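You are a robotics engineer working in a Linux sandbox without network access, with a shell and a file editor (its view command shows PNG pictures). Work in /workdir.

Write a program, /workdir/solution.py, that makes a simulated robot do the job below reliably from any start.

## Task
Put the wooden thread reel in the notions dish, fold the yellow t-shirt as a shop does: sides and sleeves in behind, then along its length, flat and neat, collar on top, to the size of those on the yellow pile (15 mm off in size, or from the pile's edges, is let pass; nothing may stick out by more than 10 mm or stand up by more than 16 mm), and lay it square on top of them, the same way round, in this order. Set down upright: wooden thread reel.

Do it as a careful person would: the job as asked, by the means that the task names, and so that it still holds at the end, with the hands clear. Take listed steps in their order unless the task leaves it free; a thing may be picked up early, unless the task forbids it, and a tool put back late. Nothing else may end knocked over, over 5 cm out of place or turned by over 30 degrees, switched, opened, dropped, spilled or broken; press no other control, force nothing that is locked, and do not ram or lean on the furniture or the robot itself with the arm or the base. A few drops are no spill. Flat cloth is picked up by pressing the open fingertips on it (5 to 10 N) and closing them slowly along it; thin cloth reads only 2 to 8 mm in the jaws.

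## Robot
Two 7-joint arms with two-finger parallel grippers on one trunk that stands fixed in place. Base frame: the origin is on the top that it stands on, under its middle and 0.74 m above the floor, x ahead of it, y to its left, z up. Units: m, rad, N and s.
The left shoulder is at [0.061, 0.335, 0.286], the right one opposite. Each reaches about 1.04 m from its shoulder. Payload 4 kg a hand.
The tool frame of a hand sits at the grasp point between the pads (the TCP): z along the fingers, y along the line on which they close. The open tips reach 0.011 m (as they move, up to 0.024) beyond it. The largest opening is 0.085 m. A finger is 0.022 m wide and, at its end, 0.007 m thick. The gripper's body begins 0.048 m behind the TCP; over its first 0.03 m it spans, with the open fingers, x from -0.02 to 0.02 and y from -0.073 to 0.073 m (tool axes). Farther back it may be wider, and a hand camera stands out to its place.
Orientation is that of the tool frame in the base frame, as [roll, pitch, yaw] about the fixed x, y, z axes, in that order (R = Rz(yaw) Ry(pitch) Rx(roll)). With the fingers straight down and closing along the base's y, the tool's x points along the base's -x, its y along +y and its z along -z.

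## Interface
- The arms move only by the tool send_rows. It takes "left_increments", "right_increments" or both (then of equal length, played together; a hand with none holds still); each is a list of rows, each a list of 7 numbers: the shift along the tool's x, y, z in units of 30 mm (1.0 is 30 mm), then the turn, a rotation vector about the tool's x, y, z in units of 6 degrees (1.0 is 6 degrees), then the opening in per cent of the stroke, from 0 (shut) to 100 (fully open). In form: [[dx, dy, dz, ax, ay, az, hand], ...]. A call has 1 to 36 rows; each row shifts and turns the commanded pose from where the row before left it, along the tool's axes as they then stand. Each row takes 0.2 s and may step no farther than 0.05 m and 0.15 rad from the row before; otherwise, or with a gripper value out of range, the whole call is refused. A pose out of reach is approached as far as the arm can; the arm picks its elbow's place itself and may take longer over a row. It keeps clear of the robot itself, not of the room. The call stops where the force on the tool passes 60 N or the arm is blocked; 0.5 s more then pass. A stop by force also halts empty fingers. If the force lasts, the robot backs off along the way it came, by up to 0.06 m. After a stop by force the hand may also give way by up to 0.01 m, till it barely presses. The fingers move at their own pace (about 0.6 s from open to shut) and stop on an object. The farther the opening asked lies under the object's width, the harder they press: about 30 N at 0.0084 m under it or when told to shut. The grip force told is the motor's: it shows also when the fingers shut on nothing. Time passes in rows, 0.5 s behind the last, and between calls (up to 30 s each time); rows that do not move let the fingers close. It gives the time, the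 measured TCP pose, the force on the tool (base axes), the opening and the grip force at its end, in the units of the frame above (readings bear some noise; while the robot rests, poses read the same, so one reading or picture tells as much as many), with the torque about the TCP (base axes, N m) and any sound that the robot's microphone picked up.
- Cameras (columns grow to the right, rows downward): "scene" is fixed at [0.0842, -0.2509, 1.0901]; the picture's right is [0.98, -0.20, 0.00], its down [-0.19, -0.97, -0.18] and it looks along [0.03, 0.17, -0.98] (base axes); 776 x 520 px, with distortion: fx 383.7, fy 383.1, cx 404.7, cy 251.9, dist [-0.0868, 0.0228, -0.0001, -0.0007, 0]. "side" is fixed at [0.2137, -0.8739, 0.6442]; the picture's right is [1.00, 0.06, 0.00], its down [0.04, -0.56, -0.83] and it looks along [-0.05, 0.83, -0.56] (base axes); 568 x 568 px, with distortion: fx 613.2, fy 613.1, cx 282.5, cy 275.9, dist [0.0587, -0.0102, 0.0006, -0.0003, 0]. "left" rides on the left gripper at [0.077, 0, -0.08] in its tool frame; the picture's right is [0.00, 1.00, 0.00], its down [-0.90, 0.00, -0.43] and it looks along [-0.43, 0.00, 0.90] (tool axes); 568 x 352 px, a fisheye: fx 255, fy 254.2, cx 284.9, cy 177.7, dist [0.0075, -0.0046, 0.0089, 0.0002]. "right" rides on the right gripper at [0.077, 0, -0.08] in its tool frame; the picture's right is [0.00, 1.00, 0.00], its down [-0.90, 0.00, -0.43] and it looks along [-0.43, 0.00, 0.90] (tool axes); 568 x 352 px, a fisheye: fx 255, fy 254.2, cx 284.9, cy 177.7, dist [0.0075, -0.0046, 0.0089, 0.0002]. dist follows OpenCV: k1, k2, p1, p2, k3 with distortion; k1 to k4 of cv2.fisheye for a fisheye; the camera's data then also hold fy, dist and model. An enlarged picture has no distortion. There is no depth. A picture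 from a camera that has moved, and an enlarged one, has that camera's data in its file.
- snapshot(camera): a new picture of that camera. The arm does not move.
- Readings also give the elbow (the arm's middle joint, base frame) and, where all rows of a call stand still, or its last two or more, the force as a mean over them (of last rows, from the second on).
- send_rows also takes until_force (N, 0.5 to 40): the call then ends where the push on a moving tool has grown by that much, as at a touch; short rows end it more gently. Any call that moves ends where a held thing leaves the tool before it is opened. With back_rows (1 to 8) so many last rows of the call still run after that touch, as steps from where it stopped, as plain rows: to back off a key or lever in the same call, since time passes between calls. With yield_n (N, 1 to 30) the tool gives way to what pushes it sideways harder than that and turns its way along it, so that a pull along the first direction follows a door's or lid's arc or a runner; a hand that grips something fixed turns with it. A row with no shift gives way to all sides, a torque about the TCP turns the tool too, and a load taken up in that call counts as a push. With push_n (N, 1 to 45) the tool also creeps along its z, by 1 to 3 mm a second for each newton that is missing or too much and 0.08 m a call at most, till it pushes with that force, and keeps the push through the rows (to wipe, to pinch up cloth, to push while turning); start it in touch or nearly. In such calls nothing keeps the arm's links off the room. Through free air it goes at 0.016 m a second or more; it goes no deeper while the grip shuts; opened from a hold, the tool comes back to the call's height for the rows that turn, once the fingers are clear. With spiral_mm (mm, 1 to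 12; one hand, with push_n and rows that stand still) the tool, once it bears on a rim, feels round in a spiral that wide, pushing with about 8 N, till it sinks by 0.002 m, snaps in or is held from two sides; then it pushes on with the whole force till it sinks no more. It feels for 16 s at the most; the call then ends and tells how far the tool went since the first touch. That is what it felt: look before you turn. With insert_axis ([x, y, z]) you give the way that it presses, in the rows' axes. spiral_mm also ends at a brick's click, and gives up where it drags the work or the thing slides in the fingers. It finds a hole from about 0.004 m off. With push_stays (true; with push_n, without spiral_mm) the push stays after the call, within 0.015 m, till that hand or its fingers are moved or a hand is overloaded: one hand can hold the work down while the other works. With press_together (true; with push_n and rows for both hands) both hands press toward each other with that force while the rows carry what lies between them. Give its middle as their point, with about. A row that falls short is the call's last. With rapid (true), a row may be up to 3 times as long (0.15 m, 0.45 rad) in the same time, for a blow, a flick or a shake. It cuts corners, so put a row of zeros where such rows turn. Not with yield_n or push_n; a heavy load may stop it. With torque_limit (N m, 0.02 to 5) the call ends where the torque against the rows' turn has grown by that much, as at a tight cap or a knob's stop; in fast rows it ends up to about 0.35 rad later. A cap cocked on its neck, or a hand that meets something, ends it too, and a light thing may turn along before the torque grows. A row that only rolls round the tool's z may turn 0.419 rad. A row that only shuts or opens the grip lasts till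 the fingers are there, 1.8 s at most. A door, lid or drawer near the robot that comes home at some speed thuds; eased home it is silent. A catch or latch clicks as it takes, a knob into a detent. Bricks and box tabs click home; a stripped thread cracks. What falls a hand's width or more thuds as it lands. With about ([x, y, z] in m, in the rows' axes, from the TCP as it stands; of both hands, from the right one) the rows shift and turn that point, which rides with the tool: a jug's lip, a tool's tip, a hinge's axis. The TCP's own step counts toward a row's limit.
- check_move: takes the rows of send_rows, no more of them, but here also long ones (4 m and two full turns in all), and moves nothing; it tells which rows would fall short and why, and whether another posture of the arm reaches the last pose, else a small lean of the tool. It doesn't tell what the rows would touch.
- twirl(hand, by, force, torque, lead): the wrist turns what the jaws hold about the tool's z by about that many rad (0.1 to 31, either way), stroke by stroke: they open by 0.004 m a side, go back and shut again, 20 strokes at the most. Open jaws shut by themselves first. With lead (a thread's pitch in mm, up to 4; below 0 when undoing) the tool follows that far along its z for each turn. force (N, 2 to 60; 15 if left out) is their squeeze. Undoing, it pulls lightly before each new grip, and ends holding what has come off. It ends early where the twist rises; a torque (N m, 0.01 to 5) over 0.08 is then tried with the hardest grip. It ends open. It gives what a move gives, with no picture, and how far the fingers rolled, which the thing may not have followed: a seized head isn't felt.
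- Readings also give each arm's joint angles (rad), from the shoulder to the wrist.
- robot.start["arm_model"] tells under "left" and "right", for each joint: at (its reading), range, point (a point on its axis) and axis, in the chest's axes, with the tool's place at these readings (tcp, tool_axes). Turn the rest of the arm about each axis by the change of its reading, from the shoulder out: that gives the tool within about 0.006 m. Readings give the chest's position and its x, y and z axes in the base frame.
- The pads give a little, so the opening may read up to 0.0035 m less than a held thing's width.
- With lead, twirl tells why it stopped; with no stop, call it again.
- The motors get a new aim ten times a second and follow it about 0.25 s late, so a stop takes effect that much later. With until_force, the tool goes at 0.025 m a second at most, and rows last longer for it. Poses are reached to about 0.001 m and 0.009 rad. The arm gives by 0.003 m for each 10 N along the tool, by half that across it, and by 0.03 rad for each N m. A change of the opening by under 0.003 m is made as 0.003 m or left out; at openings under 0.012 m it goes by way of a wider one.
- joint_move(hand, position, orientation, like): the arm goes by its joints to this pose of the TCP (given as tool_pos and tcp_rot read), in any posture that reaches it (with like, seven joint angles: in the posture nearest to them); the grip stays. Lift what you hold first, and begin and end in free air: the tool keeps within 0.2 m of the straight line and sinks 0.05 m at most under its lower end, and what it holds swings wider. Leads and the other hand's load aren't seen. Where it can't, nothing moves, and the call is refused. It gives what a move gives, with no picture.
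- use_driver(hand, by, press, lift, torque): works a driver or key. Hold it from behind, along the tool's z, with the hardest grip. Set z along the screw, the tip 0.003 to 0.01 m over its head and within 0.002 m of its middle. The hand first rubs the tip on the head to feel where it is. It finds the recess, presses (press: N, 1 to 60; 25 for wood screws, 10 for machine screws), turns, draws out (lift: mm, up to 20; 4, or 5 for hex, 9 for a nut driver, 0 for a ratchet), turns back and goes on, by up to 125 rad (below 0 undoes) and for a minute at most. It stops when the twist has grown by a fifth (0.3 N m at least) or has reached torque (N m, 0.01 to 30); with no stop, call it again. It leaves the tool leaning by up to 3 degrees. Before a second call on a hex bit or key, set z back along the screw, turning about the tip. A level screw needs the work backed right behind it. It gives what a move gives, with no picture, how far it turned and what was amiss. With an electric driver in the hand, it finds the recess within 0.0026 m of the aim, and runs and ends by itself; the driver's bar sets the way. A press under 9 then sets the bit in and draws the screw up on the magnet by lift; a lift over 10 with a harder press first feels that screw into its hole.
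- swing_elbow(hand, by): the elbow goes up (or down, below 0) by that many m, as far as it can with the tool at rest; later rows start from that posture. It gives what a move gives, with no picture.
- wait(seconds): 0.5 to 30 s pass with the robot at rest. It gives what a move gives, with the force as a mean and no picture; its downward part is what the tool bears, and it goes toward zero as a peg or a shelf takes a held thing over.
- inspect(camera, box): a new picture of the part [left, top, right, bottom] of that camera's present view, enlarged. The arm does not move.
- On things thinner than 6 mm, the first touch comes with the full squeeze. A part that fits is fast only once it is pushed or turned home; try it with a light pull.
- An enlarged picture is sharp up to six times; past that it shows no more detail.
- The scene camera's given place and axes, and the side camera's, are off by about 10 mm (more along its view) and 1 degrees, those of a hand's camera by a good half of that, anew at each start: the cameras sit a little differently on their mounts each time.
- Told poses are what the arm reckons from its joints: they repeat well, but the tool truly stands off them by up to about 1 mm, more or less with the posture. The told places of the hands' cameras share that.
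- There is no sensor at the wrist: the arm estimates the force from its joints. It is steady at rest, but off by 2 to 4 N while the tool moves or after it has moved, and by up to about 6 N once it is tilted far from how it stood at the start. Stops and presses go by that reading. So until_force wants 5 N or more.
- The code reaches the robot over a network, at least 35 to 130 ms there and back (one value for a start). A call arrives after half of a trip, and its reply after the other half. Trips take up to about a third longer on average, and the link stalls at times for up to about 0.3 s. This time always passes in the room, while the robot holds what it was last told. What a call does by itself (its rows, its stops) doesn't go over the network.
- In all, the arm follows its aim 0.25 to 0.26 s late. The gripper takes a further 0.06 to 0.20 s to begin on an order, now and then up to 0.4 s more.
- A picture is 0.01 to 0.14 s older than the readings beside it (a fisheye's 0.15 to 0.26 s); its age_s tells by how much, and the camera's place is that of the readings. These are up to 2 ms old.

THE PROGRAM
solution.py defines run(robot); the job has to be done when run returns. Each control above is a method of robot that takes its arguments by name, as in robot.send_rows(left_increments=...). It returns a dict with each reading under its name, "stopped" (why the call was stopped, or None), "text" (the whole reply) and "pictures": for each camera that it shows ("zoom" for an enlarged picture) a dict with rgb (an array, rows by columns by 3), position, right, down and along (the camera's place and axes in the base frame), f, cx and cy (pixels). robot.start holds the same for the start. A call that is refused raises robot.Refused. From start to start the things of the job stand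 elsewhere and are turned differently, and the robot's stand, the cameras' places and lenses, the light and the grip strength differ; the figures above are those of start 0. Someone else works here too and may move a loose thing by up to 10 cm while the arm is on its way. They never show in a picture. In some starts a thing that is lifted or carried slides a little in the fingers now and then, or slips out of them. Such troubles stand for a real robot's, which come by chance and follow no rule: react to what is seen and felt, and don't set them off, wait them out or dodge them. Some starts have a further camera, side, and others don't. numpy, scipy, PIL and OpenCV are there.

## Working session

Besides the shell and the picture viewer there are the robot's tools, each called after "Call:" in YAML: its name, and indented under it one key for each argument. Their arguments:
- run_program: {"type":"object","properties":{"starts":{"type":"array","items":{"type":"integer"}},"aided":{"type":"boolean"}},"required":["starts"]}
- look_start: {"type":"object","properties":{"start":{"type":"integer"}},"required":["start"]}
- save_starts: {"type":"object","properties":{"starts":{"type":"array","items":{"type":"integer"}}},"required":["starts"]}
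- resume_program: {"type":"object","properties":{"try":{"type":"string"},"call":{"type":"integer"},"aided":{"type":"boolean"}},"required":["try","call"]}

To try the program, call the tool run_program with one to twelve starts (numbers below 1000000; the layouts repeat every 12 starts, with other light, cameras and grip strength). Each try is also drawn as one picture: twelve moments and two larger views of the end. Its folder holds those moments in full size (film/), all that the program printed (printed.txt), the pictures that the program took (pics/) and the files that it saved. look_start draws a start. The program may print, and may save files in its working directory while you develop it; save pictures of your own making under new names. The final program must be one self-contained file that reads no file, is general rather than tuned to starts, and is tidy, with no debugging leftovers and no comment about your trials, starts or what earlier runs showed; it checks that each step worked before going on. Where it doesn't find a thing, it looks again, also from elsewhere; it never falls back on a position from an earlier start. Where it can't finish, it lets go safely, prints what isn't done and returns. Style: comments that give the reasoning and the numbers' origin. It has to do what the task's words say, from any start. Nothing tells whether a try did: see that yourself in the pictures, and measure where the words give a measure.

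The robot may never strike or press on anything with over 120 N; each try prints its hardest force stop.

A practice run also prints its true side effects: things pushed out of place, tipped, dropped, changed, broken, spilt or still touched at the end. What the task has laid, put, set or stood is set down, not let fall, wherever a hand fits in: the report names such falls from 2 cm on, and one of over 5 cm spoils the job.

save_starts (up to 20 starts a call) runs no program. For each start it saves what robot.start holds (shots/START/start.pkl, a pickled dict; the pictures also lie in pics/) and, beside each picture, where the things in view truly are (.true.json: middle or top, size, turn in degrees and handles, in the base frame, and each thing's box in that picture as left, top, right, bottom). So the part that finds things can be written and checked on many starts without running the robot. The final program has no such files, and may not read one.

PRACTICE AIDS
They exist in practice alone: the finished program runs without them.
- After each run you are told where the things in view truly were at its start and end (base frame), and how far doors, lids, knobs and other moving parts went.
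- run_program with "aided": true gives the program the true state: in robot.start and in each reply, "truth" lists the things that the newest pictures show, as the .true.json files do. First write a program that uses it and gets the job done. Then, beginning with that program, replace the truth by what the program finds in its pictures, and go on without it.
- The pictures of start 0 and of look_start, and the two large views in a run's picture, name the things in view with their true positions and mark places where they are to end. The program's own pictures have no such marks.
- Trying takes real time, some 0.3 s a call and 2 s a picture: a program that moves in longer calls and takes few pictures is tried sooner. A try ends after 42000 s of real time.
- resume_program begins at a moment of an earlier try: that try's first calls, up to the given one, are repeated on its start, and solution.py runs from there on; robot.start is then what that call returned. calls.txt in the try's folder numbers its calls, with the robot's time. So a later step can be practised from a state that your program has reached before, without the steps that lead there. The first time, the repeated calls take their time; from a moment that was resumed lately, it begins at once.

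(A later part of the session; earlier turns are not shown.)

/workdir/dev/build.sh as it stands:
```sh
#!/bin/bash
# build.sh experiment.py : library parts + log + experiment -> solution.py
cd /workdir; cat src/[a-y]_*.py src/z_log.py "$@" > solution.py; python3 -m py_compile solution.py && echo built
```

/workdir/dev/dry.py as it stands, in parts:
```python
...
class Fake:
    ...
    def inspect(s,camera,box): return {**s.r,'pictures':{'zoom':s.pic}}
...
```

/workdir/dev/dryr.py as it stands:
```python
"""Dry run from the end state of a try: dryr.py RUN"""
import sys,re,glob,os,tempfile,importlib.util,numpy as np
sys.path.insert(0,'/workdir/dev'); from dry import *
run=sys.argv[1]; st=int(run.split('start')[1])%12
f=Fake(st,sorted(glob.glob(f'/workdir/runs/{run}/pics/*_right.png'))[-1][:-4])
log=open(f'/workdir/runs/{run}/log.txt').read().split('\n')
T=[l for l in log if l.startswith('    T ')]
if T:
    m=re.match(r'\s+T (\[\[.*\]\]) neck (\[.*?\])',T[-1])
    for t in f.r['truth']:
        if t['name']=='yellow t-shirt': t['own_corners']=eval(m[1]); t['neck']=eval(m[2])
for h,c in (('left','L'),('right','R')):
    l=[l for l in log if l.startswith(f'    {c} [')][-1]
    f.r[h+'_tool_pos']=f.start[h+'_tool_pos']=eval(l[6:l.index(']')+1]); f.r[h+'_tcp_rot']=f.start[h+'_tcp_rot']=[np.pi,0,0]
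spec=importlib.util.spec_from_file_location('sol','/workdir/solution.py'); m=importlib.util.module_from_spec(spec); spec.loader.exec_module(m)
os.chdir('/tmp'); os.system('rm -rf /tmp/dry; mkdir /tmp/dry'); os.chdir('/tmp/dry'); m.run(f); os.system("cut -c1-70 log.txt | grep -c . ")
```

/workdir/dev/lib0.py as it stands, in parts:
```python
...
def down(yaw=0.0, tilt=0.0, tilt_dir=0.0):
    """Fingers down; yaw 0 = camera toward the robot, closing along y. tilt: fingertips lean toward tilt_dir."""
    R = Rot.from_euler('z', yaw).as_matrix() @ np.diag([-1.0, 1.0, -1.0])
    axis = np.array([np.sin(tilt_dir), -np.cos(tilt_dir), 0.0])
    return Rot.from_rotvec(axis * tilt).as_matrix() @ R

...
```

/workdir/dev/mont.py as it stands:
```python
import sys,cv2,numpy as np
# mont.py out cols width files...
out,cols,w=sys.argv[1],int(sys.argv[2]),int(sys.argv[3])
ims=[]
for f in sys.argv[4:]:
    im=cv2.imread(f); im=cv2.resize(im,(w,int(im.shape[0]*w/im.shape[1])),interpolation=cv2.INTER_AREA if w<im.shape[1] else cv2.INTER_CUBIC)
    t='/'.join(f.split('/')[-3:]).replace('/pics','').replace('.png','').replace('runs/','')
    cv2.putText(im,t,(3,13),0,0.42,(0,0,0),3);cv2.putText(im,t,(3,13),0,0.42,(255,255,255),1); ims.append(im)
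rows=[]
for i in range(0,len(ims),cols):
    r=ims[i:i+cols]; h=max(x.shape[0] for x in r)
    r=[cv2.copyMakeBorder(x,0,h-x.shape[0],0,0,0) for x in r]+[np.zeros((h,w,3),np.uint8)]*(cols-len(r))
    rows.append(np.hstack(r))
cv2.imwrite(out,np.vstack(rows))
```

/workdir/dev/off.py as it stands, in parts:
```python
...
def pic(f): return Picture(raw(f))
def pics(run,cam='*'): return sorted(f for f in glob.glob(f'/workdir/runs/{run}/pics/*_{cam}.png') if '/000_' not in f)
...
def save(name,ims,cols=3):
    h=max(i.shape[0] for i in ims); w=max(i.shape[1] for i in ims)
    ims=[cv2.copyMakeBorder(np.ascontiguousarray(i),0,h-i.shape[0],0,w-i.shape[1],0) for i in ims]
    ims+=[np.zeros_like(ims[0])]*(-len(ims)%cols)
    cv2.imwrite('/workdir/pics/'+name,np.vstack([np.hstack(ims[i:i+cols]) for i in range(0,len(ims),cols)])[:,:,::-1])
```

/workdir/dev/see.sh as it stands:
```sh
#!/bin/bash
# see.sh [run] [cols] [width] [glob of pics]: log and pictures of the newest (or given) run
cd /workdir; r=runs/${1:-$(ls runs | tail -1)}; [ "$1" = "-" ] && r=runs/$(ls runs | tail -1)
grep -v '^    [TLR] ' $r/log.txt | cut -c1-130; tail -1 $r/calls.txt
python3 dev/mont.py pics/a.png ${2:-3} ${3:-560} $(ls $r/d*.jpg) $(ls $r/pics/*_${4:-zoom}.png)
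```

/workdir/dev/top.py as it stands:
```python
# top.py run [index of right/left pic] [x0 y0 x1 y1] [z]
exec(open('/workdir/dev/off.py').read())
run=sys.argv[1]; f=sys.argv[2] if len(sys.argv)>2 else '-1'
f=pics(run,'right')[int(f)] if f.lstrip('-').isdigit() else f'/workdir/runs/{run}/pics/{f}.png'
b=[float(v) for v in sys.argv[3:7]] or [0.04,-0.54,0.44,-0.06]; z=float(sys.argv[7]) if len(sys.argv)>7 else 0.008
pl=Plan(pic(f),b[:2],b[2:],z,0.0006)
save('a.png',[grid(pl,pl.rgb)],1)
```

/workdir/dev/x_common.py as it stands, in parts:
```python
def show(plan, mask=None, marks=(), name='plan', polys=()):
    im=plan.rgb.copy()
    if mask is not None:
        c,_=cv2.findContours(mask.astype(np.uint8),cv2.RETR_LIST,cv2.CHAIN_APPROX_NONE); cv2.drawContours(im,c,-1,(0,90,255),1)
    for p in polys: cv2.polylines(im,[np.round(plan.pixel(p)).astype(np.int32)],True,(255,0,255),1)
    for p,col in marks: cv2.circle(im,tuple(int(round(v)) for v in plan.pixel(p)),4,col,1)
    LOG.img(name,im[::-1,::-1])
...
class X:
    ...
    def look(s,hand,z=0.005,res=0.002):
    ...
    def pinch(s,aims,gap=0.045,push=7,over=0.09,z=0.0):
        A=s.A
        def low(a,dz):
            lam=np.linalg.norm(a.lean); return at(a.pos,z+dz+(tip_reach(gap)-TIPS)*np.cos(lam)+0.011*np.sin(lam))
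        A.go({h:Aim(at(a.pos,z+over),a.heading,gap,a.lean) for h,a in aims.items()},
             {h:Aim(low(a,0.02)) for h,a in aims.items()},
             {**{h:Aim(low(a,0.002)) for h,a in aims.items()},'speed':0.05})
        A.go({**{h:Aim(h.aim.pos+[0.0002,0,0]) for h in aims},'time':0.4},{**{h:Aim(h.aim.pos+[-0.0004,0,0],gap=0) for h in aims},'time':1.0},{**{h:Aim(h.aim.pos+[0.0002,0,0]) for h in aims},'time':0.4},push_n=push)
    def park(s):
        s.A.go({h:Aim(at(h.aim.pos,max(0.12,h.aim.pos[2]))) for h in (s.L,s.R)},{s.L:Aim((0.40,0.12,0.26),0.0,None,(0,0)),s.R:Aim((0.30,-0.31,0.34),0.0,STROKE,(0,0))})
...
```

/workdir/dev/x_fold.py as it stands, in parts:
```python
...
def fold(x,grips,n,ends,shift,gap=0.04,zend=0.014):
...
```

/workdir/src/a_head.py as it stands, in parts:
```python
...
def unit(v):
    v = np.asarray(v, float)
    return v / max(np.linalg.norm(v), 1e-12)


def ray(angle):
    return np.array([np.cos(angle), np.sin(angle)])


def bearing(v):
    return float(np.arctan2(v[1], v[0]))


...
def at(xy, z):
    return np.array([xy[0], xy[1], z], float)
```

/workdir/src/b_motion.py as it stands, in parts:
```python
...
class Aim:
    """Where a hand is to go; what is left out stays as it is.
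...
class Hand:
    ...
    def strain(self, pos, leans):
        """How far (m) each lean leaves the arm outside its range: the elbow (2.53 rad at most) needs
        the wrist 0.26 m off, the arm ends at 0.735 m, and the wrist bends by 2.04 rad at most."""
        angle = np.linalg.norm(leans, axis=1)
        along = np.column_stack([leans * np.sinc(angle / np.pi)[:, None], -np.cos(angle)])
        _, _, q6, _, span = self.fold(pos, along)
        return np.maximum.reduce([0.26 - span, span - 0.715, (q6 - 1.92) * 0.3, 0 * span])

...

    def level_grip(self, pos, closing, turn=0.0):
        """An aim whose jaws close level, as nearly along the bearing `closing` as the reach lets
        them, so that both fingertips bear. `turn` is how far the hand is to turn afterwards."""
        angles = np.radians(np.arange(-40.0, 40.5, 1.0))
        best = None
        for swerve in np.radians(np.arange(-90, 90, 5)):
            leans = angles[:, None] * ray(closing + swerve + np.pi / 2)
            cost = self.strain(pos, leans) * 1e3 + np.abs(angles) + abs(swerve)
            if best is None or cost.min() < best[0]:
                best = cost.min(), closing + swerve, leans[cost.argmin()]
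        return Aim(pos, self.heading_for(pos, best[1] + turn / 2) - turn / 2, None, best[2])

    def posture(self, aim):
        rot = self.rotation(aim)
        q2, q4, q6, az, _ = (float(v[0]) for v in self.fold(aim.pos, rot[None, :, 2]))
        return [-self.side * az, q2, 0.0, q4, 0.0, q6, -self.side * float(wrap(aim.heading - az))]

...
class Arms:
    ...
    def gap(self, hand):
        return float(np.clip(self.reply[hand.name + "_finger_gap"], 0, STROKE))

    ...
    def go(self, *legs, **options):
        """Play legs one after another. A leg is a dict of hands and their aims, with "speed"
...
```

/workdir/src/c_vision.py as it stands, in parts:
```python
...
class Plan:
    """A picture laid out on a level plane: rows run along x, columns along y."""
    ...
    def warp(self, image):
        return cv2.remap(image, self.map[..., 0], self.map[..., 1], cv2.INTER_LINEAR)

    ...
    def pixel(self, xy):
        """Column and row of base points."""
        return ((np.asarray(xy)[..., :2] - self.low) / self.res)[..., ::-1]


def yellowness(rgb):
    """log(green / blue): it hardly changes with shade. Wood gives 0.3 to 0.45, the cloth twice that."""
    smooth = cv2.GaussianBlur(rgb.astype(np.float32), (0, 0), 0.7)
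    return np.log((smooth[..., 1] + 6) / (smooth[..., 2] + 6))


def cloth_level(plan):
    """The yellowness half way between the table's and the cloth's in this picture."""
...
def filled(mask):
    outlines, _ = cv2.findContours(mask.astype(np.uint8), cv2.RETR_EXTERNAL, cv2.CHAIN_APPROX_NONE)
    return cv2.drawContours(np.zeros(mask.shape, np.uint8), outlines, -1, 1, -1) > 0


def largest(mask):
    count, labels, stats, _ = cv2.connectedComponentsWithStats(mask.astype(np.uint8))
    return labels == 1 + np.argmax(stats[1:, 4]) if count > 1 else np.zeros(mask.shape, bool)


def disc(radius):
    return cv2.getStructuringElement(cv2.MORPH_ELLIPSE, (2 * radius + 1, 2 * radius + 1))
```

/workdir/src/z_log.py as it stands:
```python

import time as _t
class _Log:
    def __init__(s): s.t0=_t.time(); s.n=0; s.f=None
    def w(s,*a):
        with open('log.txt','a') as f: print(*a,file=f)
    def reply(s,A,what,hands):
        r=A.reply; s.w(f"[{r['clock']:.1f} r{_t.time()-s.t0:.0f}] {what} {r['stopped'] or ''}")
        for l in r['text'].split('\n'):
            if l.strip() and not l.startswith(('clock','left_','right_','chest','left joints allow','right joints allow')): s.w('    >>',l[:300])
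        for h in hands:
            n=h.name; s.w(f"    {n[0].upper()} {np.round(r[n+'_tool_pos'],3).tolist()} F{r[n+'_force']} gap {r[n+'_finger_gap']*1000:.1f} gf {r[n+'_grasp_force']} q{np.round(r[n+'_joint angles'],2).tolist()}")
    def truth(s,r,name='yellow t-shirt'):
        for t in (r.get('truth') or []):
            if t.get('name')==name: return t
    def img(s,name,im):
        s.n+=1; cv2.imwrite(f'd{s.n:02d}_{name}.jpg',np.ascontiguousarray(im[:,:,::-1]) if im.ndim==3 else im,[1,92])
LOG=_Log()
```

View /workdir/pics/a.png

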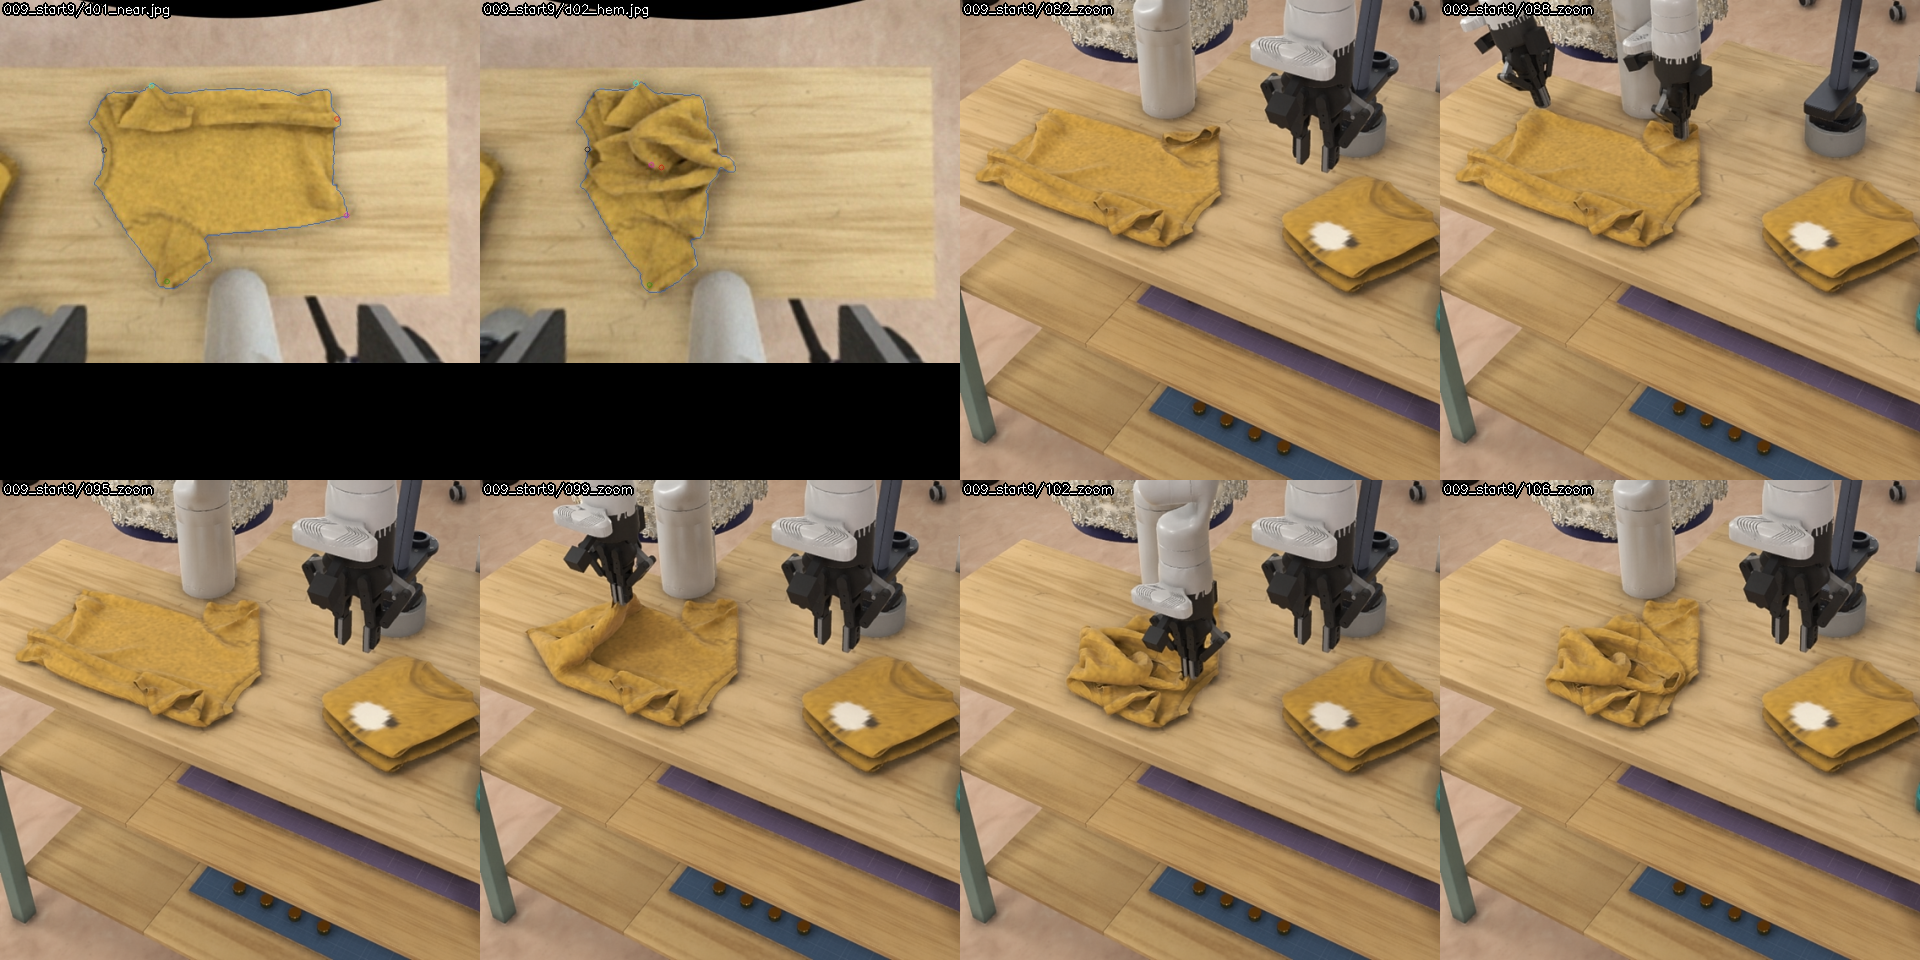

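```bash
cd /workdir; grep -v '^    T' runs/009_start9/log.txt | cut -c1-330 | sed -n '1,16p;24,32p'; cat dev/kin.py; python3 - <<'E'
import json
for r in ['009_start9']:
    print(open(f'/workdir/runs/{r}/calls.txt').read()[-300:])
E
```

```text
[156.7 r126] go 20 rows {} arrived=True 
    L [0.161, -0.181, 0.144] F[-0.4, 0.5, -1.0] gap 25.2 gf 0.0 q[1.13, 0.7, -0.42, 1.47, 0.3, 1.04, -0.04]
    R [0.221, -0.459, 0.162] F[0.7, -0.3, -0.1] gap 84.8 gf 0.1 q[-0.31, -0.02, 0.38, 2.43, 0.0, 0.73, -0.89]
[157.9 r127] go 8 rows {} arrived=False 
    >> left hand out of reach, approached as far as the arm can: row 3 (row 3: the arm would meet the other arm; short by 0.016 m and 0.0 rad)
    L [0.14, -0.204, 0.129] F[-1.0, 1.6, 0.3] gap 35.2 gf 0.0 q[1.19, 0.75, -0.41, 1.41, 0.31, 1.04, -0.09]
    R [0.188, -0.471, 0.124] F[0.2, 1.0, -0.2] gap 34.8 gf 0.0 q[-0.67, 0.21, 0.42, 2.42, -0.28, 0.75, -0.24]
[160.5 r129] go 9 rows {'push_n': 7} arrived=False 
    L [0.14, -0.204, 0.111] F[-0.7, -1.0, 2.0] gap 0.0 gf 32.2 q[1.2, 0.77, -0.39, 1.44, 0.33, 1.0, -0.1]
    R [0.188, -0.468, 0.109] F[-1.2, 1.6, -0.5] gap 0.0 gf 30.7 q[-0.73, 0.32, 0.41, 2.4, -0.35, 0.77, -0.14]
gaps [0.0, 0.0]
[161.8 r135] go 16 rows {} arrived=False 
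    >> left hand out of reach, approached as far as the arm can: row 4 (row 4: the arm would meet the robot's body; short by 0.013 m and 0.0 rad)
    L [0.134, -0.214, 0.039] F[-1.2, 0.9, 0.2] gap 0.0 gf 32.1 q[1.23, 0.9, -0.36, 1.44, 0.37, 0.87, -0.13]
    R [0.168, -0.477, 0.037] F[-0.5, 0.8, -0.8] gap 0.0 gf 30.2 q[-0.94, 0.55, 0.28, 2.47, -0.56, 0.48, 0.17]
[164.7 r150] go 7 rows {} arrived=True 
    R [0.275, -0.472, 0.026] F[-0.9, 0.7, -0.7] gap 36.0 gf 0.1 q[-0.51, 0.54, 0.09, 2.46, -0.2, 0.17, 0.78]
[175.9 r187] go 9 rows {'push_n': 7} arrived=True 
    R [0.275, -0.471, 0.026] F[-2.6, 1.6, 8.3] gap 2.9 gf 30.4 q[-0.51, 0.54, 0.09, 2.46, -0.2, 0.16, 0.78]
[178.3 r207] go 9 rows {} arrived=True 
    R [0.274, -0.297, 0.128] F[1.2, -0.4, 0.2] gap 2.9 gf 30.0 q[0.28, 0.13, 0.14, 2.45, -0.03, 0.58, -0.11]
[180.5 r224] go 8 rows {} arrived=True 
    R [0.274, -0.14, 0.047] F[0.4, 0.8, 0.0] gap 2.9 gf 29.5 q[0.72, 0.49, 0.01, 2.35, -0.04, 0.31, -0.66]
[182.5 r237] go 7 rows {} arrived=True 
    R [0.274, -0.106, 0.108] F[0.2, 0.2, -0.5] gap 25.2 gf 0.2 q[0.83, 0.35, 0.04, 2.22, -0.04, 0.58, -0.75]
import numpy as np, pickle
from scipy.spatial.transform import Rotation as Rot
def rot(a,t):
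    K=np.array([[0,-a[2],a[1]],[a[2],0,-a[0]],[-a[1],a[0],0]])
    return np.eye(3)+np.sin(t)*K+(1-np.cos(t))*K@K
class Kin:
    def __init__(s,start,h):
        m=start['arm_model'][h]; C=np.array(start['chest axes']).T; c=np.array(start['chest position'])
        s.at=np.array(m['at']); s.rng=np.array(m['range']); s.pt=np.array(m['point'])@C.T+c
        s.ax=np.array(m['axis'])@C.T; s.ax/=np.linalg.norm(s.ax,axis=1)[:,None]
        s.tcp=C@np.array(m['tcp'])+c; s.R=C@np.array(m['tool_axes']).T
    def fk(s,q):
        R=np.eye(3); t=np.zeros(3); P=[];A=[]
        for i in range(7):
            P.append(R@s.pt[i]+t); A.append(R@s.ax[i])
            Ri=rot(s.ax[i],q[i]-s.at[i]); t=t+R@(s.pt[i]-Ri@s.pt[i]); R=R@Ri
        return R@s.tcp+t,R@s.R,np.array(P),np.array(A)
    def ik(s,p,R,q,it=60,m=0.03):
        q=np.array(q,float)
        for _ in range(it):
            t,Q,P,A=s.fk(q); e=np.r_[p-t,0.3*Rot.from_matrix(R@Q.T).as_rotvec()]
            if np.linalg.norm(e)<2e-4: return q,True
            J=np.vstack([np.cross(A,t-P).T,0.3*A.T]); free=np.ones(7)
            for k in range(3):
                Jf=J*free; dq=Jf.T@np.linalg.solve(Jf@Jf.T+1e-4*np.eye(6),e)
                bad=((q<=s.rng[:,0]+m+1e-6)&(dq<0))|((q>=s.rng[:,1]-m-1e-6)&(dq>0))
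                if not bad.any(): break
                free[bad]=0
            dq*=min(1,0.4/ (np.abs(dq).max()+1e-9)); q=np.clip(q+dq,s.rng[:,0]+m,s.rng[:,1]-m)
        return q,False
62.0 s snapshot
66 164.7 s send_rows
67 169.7 s send_rows
68 169.7 s snapshot
69 169.8 s inspect
70 172.6 s send_rows
71 175.9 s send_rows
72 178.3 s send_rows
73 178.3 s inspect
74 180.5 s send_rows
75 180.5 s inspect
76 182.5 s send_rows
77 184.6 s send_rows
78 184.7 s snapshot
79 184.8 s inspect
```

```bash
cd /workdir
cat > src/d_shirt.py <<'E'


# --------------------------------------------------------------------------------------------
# The shirt's shape
# --------------------------------------------------------------------------------------------

# Half the outline of the shirt when it lies open (m): across from its middle, and up from the
# top of the collar. Neck, collar's end, shoulder, the sleeve's two corners, armpit, hem.
HALF_SHIRT = np.array([(0.0, -0.018), (0.03, -0.014), (0.052, 0.0), (0.127, -0.042), (0.228, -0.105),
                       (0.187, -0.175), (0.140, -0.160), (0.137, -0.390)])
SHIRT = np.vstack([HALF_SHIRT, HALF_SHIRT[:0:-1] * [-1, 1]])
SHIRT_MIDDLE = np.array([0.0, -0.19])


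def left_of(v):
    return np.array([-v[1], v[0]])


def outside_by(polygon, points):
    """The distance of points from a polygon's outline, below zero inside."""
    a, edge = polygon, np.roll(polygon, -1, 0) - polygon
    d = points[:, None] - a
    f = np.clip((d * edge).sum(-1) / (edge ** 2).sum(-1), 0, 1)
    distance = np.linalg.norm(d - f[..., None] * edge, axis=-1).min(1)
    spans = (d[..., 1] >= 0) != (d[..., 1] >= edge[:, 1])
    crossed = spans & ((d[..., 0] * edge[:, 1] - d[..., 1] * edge[:, 0]) * edge[:, 1] < 0)
    return np.where(crossed.sum(1) % 2 == 1, -distance, distance)


class Lie:
    """How the shirt lies, if it is open but for one straight fold: the place of the collar's top,
    the bearing from hem to collar, and the fold's line (its inward normal and offset)."""

    def __init__(self, values):
        self.values = np.array(values, float)
        self.origin, self.up = self.values[:2], ray(self.values[2])
        self.across = -left_of(self.up)
        self.normal, self.offset = ray(self.values[3]), self.values[4]
        self.match = 0.0

    def spread(self, own):
        """Where points of the shirt would lie without the fold."""
        return self.origin + np.asarray(own, float) @ np.array([self.across, self.up])

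    def own(self, points):
        return (points - self.origin) @ np.array([self.across, self.up]).T

    def depth(self, points):
        return points @ self.normal - self.offset

    def mirrored(self, points):
        return points - 2 * self.depth(points)[..., None] * self.normal

    def place(self, own):
        points = self.spread(own)
        return np.where(self.depth(points)[..., None] < 0, self.mirrored(points), points)

    def layers(self, points):
        """How far points lie outside the open part and outside the part folded over."""
        return outside_by(SHIRT, self.own(points)), outside_by(SHIRT, self.own(self.mirrored(points)))

    def outside(self, points):
        return np.maximum(np.minimum(*self.layers(points)), -self.depth(points))


def rough_lies(points, normal, offset):
    """The best pose on a 6 mm raster for a given fold line, by trying every turn and shift."""
    res, wide, deep = 0.006, 160, 84
    along = -left_of(normal)
    start = points.mean(0) @ along - wide / 2 * res
    cells = np.floor(np.column_stack([points @ along - start, points @ normal - offset]) / res).astype(int)
    seen = np.zeros((deep, wide), np.float32)
    seen[np.clip(cells[:, 1], 0, deep - 1), np.clip(cells[:, 0], 0, wide - 1)] = 1
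    spectrum, area, best = np.fft.rfft(seen), seen.sum(), []
    for turn in np.radians(np.arange(0, 360, 6)):
        up = ray(turn)
        corners = (SHIRT - SHIRT_MIDDLE) @ np.array([-left_of(up), up]) / res + [wide / 2 - 0.5, deep + 41.5]
        shape = cv2.fillPoly(np.zeros((2 * deep + 42, wide), np.uint8), [np.round(corners * 16).astype(np.int32)], 1, shift=4)
        shape = cv2.erode(shape, np.ones((2, 2), np.uint8)) > 0      # fillPoly draws half a cell too wide
        depths = np.arange(0, 42, 2)
        folded = np.array([shape[deep + 42 - k:2 * deep + 42 - k] | shape[42 - k:deep + 42 - k][::-1] for k in depths], np.float32)
        common = np.fft.irfft((np.conj(np.fft.rfft(folded)) * spectrum).sum(1), wide)
        match = common / (area + folded.sum((1, 2))[:, None] - common)
        k, shift = np.unravel_index(match.argmax(), match.shape)
        middle = along * (start + (shift + wide / 2) % wide * res) + normal * (offset + depths[k] * res)
        up = along * up[0] + normal * up[1]
        best.append((match.max(), [*(middle - up * SHIRT_MIDDLE[1]), bearing(up), bearing(normal), offset]))
    peaks = [b for i, b in enumerate(best) if b[0] >= max(best[i - 1][0], best[(i + 1) % len(best)][0])]
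    return sorted(peaks, key=lambda b: -b[0])[:3]


def fit_lie(view):
    """The once folded shirt that covers the cloth in a view best. A fold shows as a long straight
    side of the outline's hull."""
    hull = cv2.approxPolyDP(cv2.convexHull(view.cloth.astype(np.float32)), 0.008, True)[:, 0].astype(float)
    sides = np.roll(hull, -1, 0) - hull
    guesses = []
    for i in np.argsort(-np.linalg.norm(sides, axis=1))[:2]:
        normal = left_of(unit(sides[i]))
        normal *= np.sign((view.cloth.mean(0) - hull[i]) @ normal)
        guesses += rough_lies(view.cloth, normal, hull[i] @ normal)
    lies = []
    for _, guess in sorted(guesses, key=lambda g: -g[0])[:4]:
        lie = Lie(least_squares(lambda v: Lie(v).outside(view.outline), guess, loss="soft_l1", f_scale=0.003,
                                x_scale=[1, 1, 5, 5, 1], max_nfev=30).x)
        lie.match = view.overlap(lie.outside)
        lies.append(lie)
    return max(lies, key=lambda lie: lie.match)
E
cat > /tmp/t.py <<'E'
exec(open('/workdir/dev/off.py').read()); import time,re
class V:
    def __init__(s,f):
        p=pic(f); s.plan=pl=Plan(p,(-0.04,-0.70),(0.50,0.0),0.005,0.002)
        m=pl.warp((yellowness(p.rgb)>cloth_level(pl)).astype(np.uint8)*255)>127
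        s.m=m=filled(largest(cv2.morphologyEx(m.astype(np.uint8),cv2.MORPH_OPEN,disc(1))))
        s.cloth=pl.points(m); edge=m&~(cv2.erode(m.astype(np.uint8),disc(1))>0); s.outline=pl.points(edge&(pl.x<0.41))[::3]
    def overlap(s,f):
        P=np.column_stack([s.plan.x[::3,::3].ravel(),s.plan.y[::3,::3].ravel()]); a=(f(P)<0)&(P[:,0]<0.41); b=s.m[::3,::3].ravel()&(P[:,0]<0.41)
        return (a&b).sum()/(a|b).sum()
ims=[]
for r in [f'006_start{i}' for i in range(12)]+['007_start9','008_start9']:
    v=V(pics(r,'right')[-1]); t=time.time(); lie=fit_lie(v); print(r,round(lie.match,3),round(time.time()-t,1),np.round(lie.values,3))
    im=v.plan.rgb.copy(); D=np.vstack([np.linspace(a,b,20) for a,b in zip(SHIRT,np.roll(SHIRT,-1,0))])
    cv2.polylines(im,[np.round(v.plan.pixel(lie.place(D))).astype(np.int32)],True,(0,0,255),1)
    im=np.ascontiguousarray(im[::-1,::-1]); cv2.putText(im,f'{r} {lie.match:.2f}',(5,15),0,0.5,(0,0,0),1); ims.append(im)
save('a.png',ims,5)
E
python3 /tmp/t.py
```

```text
006_start0 0.929 0.5 [ 0.277 -0.253  0.636  0.063  0.07 ]
006_start1 0.9 0.6 [ 0.278 -0.2    0.821  0.07   0.088]
006_start2 0.674 0.5 [ 0.083 -0.305  2.073  0.502 -0.074]
006_start3 0.909 0.4 [ 0.287 -0.249  0.804  0.114  0.067]
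006_start4 0.941 0.5 [ 0.276 -0.21   0.845  0.096  0.065]
006_start5 0.914 0.6 [ 0.18  -0.158  1.075  0.066  0.079]
006_start6 0.854 0.6 [ 0.229 -0.15   0.88  -0.035  0.104]
006_start7 0.932 0.6 [ 0.212 -0.161  1.08   0.118  0.065]
006_start8 0.796 0.5 [ 0.21  -0.178  0.807  0.042  0.067]
006_start9 0.954 0.5 [ 0.291 -0.202  0.792  0.045  0.089]
006_start10 0.88 0.5 [ 0.296 -0.278  0.611  0.109  0.066]
006_start11 0.915 0.5 [ 0.267 -0.193  0.937  0.102  0.075]
007_start9 0.914 0.4 [ 0.233 -0.087  1.547  0.227 -0.004]
008_start9 0.905 0.4 [ 0.319 -0.095  1.537  3.143 -0.378]
```

View /workdir/pics/a.png

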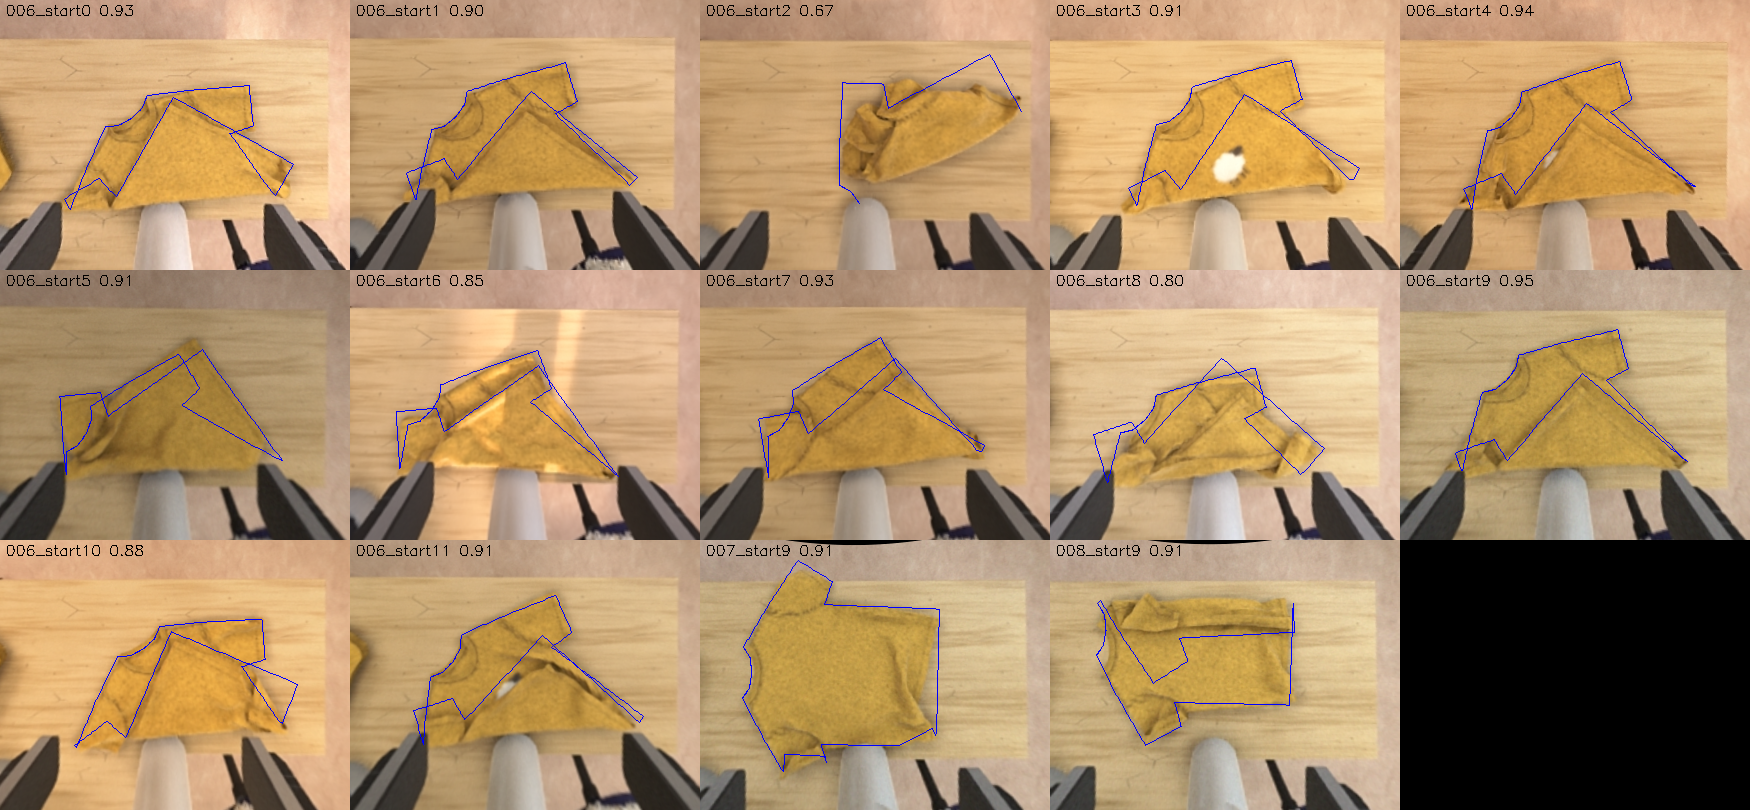

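```bash
cd /workdir; python3 - <<'E'
s=open('src/b_motion.py').read()
old=s[s.index('    def level_grip('):s.index('    def posture(self, aim):')]
new='''    def level_grip(self, pos, heading):
        """An aim whose jaws close level, so that both fingertips bear: it may lean only along its
        heading, which therefore swerves where the reach asks for it."""
        angles = np.radians(np.arange(-40.0, 40.5, 1.0))
        best = None
        for swerve in np.radians(np.arange(-90, 90, 5)):
            leans = angles[:, None] * ray(heading + swerve)
            cost = self.strain(pos, leans) * 1e3 + np.abs(angles) + 2 * abs(swerve)
            if best is None or cost.min() < best[0]:
                best = cost.min(), Aim(pos, heading + swerve, None, leans[cost.argmin()])
        return best[1]

'''
s=s.replace(old,new); open('src/b_motion.py','w').write(s)
E
cat > dev/x_fold.py <<'E'

class V:
    def __init__(s,x,z=0.005,res=0.002,hand=None):
        s.plan,s.m=pl,m=x.look(hand or x.R,z,res)
        s.cloth=pl.points(m); edge=m&~(cv2.erode(m.astype(np.uint8),disc(1))>0); s.outline=pl.points(edge&(pl.x<0.41))[::3]
    def overlap(s,f):
        P=np.column_stack([s.plan.x[::3,::3].ravel(),s.plan.y[::3,::3].ravel()]); a=(f(P)<0)&(P[:,0]<0.41); b=s.m[::3,::3].ravel()&(P[:,0]<0.41)
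        return (a&b).sum()/(a|b).sum()
    def edge(s,p,n,w=0.008):
        Q=s.cloth[np.abs((s.cloth-p)@left_of(n))<w]; return p+n*((Q-p)@n).max()
DENSE=np.vstack([np.linspace(a,b,20) for a,b in zip(SHIRT,np.roll(SHIRT,-1,0))])
W=(255,255,255)
def side(x): x.robot.inspect(camera='side',box=[60,170,460,570])
def pile_low(x):
    c,a=x.pile; return min((c+ray(a)*i*0.097+ray(a+np.pi/2)*j*0.107)[1] for i in (-1,1) for j in (-1,1))
def crease_lay(x,v,lie):
    A,L,R=x.A,x.L,x.R
    gs=v.edge(lie.spread((0.09,-0.06)),lie.up)-lie.up*0.02
    gh=v.edge(lie.spread((0.09,-0.33)),-lie.up)+lie.up*0.014
    show(v.plan,v.m,[(gs,W),(gh,W)],'crease',[lie.place(DENSE)])
    hd=bearing(-lie.up); aL,aR=L.level_grip(at(gs,0),hd),R.level_grip(at(gh,0),hd)
    x.pinch({L:aL,R:aR},0.04); LOG.w('gaps',A.gap(L),A.gap(R),'span',np.linalg.norm(gs-gh))
    span=0.338; yl=min(pile_low(x)-0.08,-0.11); up=ray(np.radians(100)); n=-left_of(up)
    eL=np.array([0.125,-0.33])+up*(yl+0.33)/up[1]; eR=eL-up*span
    A.go({L:Aim(at(gs,0.04)),R:Aim(at(gh,0.04))},{L:Aim((0.47,yl,0.27),-np.pi/2,None,(0,0)),R:Aim((0.47,yl-span,0.27),-np.pi/2,None,(0,0))},
         {L:Aim((0.48,yl,0.09)),R:Aim((0.48,yl-span,0.09))})
    side(x)
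    A.go({L:Aim(at(eL+n*0.16,0.04)),R:Aim(at(eR+n*0.16,0.04)),'speed':0.2},{L:Aim(at(eL,0.012),bearing(-up)),R:Aim(at(eR,0.012),bearing(-up)),'speed':0.15})
    A.go({L:Aim(at(eL-n*0.003,0.012),gap=0.03),R:Aim(at(eR-n*0.003,0.012),gap=0.03),'time':0.6},{L:Aim(at(eL-n*0.02,0.02)),R:Aim(at(eR-n*0.02,0.02)),'time':0.4})
    x.park()
def edge_fold(x,v,lie):
    A,L,R=x.A,x.L,x.R
    n=lie.normal; up=left_of(n); bite=0.022; gap=0.036
    ps=v.edge(lie.spread((0.15,-0.145)),n,0.004)-n*bite
    corner=v.cloth[(v.cloth@unit(n-up)).argmax()]; ph=v.edge(corner+up*0.018-n*0.03,n,0.004)-n*bite
    show(v.plan,v.m,[(ps,W),(ph,W)],'edge',[lie.place(DENSE)])
    near={h:v.edge(p,-n,0.02) for h,p in ((L,ps),(R,ph))}
    root={h:(p-near[h])@n-0.172 for h,p in ((L,ps),(R,ph))}; LOG.w('root',list(root.values()))
    x.pinch({h:h.level_grip(at(p+n*gap/2,0),bearing(-up)) for h,p in ((L,ps),(R,ph))},gap); LOG.w('gaps',A.gap(L),A.gap(R))
    d=(ps-ph)@up+0.004; n=np.array([1.0,0]); yl=min(pile_low(x)-0.03,-0.07)-0.145
    ends={L:np.array([0.39+root[L],yl]),R:np.array([0.39+root[R],yl-d])}
    legs=[{h:Aim(at(h.aim.pos,0.015)) for h in ends},{**{h:Aim(at(ends[h],0.015),-np.pi/2) for h in ends},'speed':0.12}]
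    for th in np.radians([30,60,90,120,150,180]):
        legs.append({**{h:Aim(at(ends[h]+n*(root[h]-0.003)*(np.cos(th)-1),0.014+0.7*root[h]*np.sin(th))) for h in ends},'speed':0.15})
    A.go(*legs); side(x)
    A.go({**{h:Aim(h.aim.pos-at(n*0.004,0),gap=0.025) for h in ends},'time':0.6},{**{h:Aim(h.aim.pos-at(n*0.035,0)) for h in ends},'speed':0.08},{h:Aim(h.aim.pos-at(n*0.035,-0.06)) for h in ends})
    x.park()
E
cat > dev/e8.py <<'E'
def run(robot):
    x=X(robot); A,L,R=x.A,x.L,x.R
    for k in range(2):
        v=V(x); lie=fit_lie(v); LOG.w('lie',lie.match,lie.values); side(x)
        crease_lay(x,v,lie)
    v=V(x); lie=fit_lie(v); LOG.w('lie',lie.match,lie.values); side(x)
    edge_fold(x,v,lie)
    v=V(x,0.01,0.001); show(v.plan,v.m,[],'strip'); side(x)
    print(x.t['top_z'])
E
dev/build.sh dev/x_common.py dev/x_fold.py dev/e8.py; python3 dev/dryr.py 007_start9 | cut -c1-100; grep -v '^    ' /tmp/dry/log.txt
```

```text
built
62
0.093
lie 0.914175506268081 [ 0.23320804 -0.08656988  1.54688293  0.22731915 -0.00451573]
[4.6 r1] go 20 rows {} arrived=True 
[7.0 r1] go 9 rows {'push_n': 7} arrived=True 
gaps 0.004 0.004 span 0.3218025710262175
[10.2 r1] go 13 rows {} arrived=True 
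[13.4 r1] go 13 rows {} arrived=True 
[15.0 r1] go 5 rows {} arrived=True 
[18.8 r1] go 16 rows {} arrived=True 
lie 0.914175506268081 [ 0.23320804 -0.08656988  1.54688293  0.22731915 -0.00451573]
[23.4 r1] go 20 rows {} arrived=True 
[25.8 r1] go 9 rows {'push_n': 7} arrived=True 
gaps 0.004 0.004 span 0.3218025710262175
[29.0 r1] go 13 rows {} arrived=True 
[32.2 r1] go 13 rows {} arrived=True 
[33.8 r1] go 5 rows {} arrived=True 
[37.6 r1] go 16 rows {} arrived=True 
lie 0.914175506268081 [ 0.23320804 -0.08656988  1.54688293  0.22731915 -0.00451573]
root [np.float64(0.15647519854873393), np.float64(-0.0917740310818289)]
[42.6 r2] go 22 rows {} arrived=True 
[45.0 r2] go 9 rows {'push_n': 7} arrived=True 
gaps 0.004 0.004
[50.2 r2] go 23 rows {} arrived=True 
[52.2 r2] go 7 rows {} arrived=True 
[57.2 r2] go 22 rows {} arrived=True 
```

Call:
resume_program:
  try: "007_start9"
  call: 47
  aided: true

```text
start 9: the program crashed; ended at 131 s after 2 calls; force stops 0; side effects: sheep shirt is still touched; picture: runs/010_start9/film.png
truly, at the start (base frame, m): wooden thread reel middle [0.174, 0.385, 0.025], turned 64.0 degrees; notions dish top [0.284, 0.309, 0.004], turned 98.0 degrees; yellow t-shirt middle [0.271, -0.165, 0.029], its own corners (two of the hem, then the upper outer ends) [[0.334, -0.159, 0.002], [0.297, -0.215, 0.002], [0.254, -0.25, 0.004], [0.255, -0.133, 0.001]], the middle of its top edge [0.246, -0.222, 0.027], 21% lying open; folded yellow t-shirt middle [0.214, 0.108, 0.03], turned 67.0 degrees; folded yellow t-shirt middle [0.227, 0.113, 0.01], turned 64.0 degrees
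truly, at the end (base frame, m): wooden thread reel middle [0.174, 0.385, 0.025], turned 64.0 degrees; notions dish top [0.284, 0.309, 0.004], turned 98.0 degrees; yellow t-shirt middle [0.233, -0.278, 0.004], its own corners (two of the hem, then the upper outer ends) [[0.341, -0.477, 0.013], [0.109, -0.47, 0.01], [0.053, -0.171, 0.029], [0.441, -0.194, -0.028]], the middle of its top edge [0.236, -0.112, 0.002], 86% lying open; folded yellow t-shirt middle [0.214, 0.108, 0.03], turned 67.0 degrees; folded yellow t-shirt middle [0.227, 0.113, 0.01], turned 64.0 degrees; notions dish middle [0.284, 0.309, 0.014], turned 98.0 degrees
Traceback (most recent call last):
  File "solution.py", line 537, in run
    v=V(x); lie=fit_lie(v); LOG.w('lie',lie.match,lie.values); side(x)
                                                               ~~~~^^^
  File "solution.py", line 499, in side
    def side(x): x.robot.inspect(camera='side',box=[60,170,460,570])
                 ~~~~~~~~~~~~~~~^^^^^^^^^^^^^^^^^^^^^^^^^^^^^^^^^^^^
Refused: 570 is not a number from 0 to 568
```

```bash
/workdir/dev/see.sh - 4 480
```

```text
lie 0.9153796653796654 [ 0.23535966 -0.08599636  1.53819606  0.22153758 -0.00210624]
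48 130.9 s snapshotls: cannot access 'runs/010_start9/d*.jpg': No such file or directory
ls: cannot access 'runs/010_start9/pics/*_zoom.png': No such file or directory
Traceback (most recent call last):
  File "/workdir/dev/mont.py", line 14, in <module>
    cv2.imwrite(out,np.vstack(rows))
                    ~~~~~~~~~^^^^^^
ValueError: need at least one array to concatenate
```

View /workdir/pics/a.png

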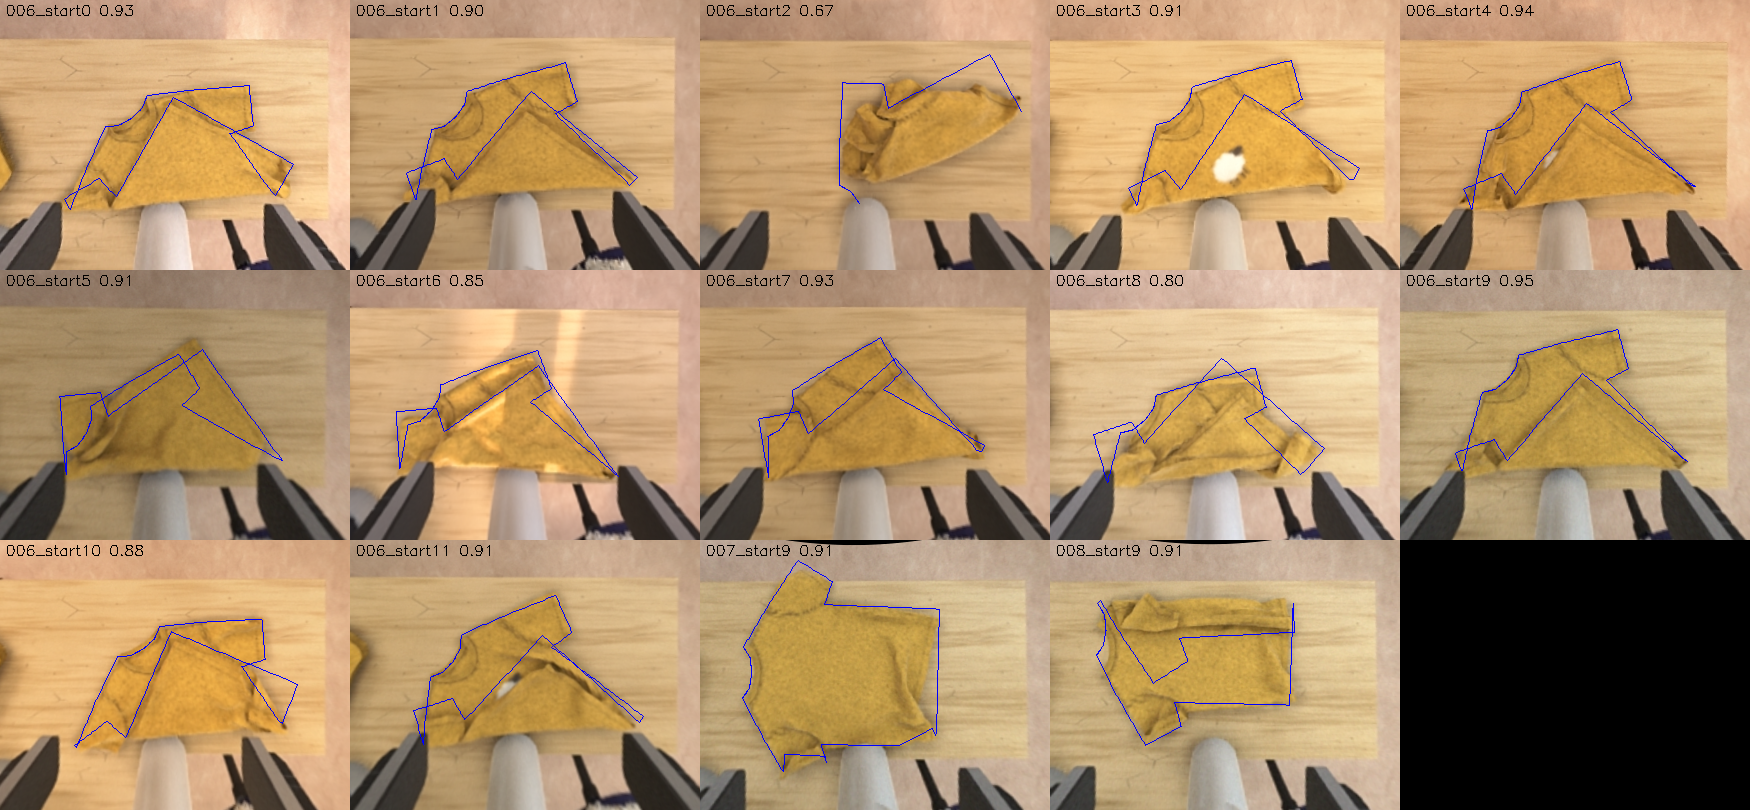

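```bash
cd /workdir; sed -i 's/\[60,170,460,570\]/[60,160,460,560]/' dev/x_fold.py; dev/build.sh dev/x_common.py dev/x_fold.py dev/e8.py
```

```text
built
```

Call:
resume_program:
  try: "007_start9"
  call: 47
  aided: true

```text
start 9: the program ran to its end; ended at 200 s after 28 calls; force stops 0; side effects: none; picture: runs/011_start9/film.png
truly, at the start (base frame, m): wooden thread reel middle [0.174, 0.385, 0.025], turned 64.0 degrees; notions dish top [0.284, 0.309, 0.004], turned 98.0 degrees; yellow t-shirt middle [0.271, -0.165, 0.029], its own corners (two of the hem, then the upper outer ends) [[0.334, -0.159, 0.002], [0.297, -0.215, 0.002], [0.254, -0.25, 0.004], [0.255, -0.133, 0.001]], the middle of its top edge [0.246, -0.222, 0.027], 21% lying open; folded yellow t-shirt middle [0.214, 0.108, 0.03], turned 67.0 degrees; folded yellow t-shirt middle [0.227, 0.113, 0.01], turned 64.0 degrees
truly, at the end (base frame, m): wooden thread reel middle [0.174, 0.385, 0.025], turned 64.0 degrees; notions dish top [0.284, 0.309, 0.004], turned 98.0 degrees; yellow t-shirt middle [0.31, -0.271, 0.007], its own corners (two of the hem, then the upper outer ends) [[0.327, -0.465, 0.013], [0.273, -0.467, 0.018], [0.365, -0.174, 0.009], [0.263, -0.171, 0.027]], the middle of its top edge [0.317, -0.099, 0.002], 50% lying open; folded yellow t-shirt middle [0.214, 0.108, 0.03], turned 67.0 degrees; folded yellow t-shirt middle [0.227, 0.113, 0.01], turned 64.0 degrees; notions dish middle [0.284, 0.309, 0.014], turned 98.0 degrees
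truly, parts that move: dress form torso turns from 0 (shut) to 360 (open) degrees: -0 at the start, -0 to -0 on the way, -0 at the end
0.033
```

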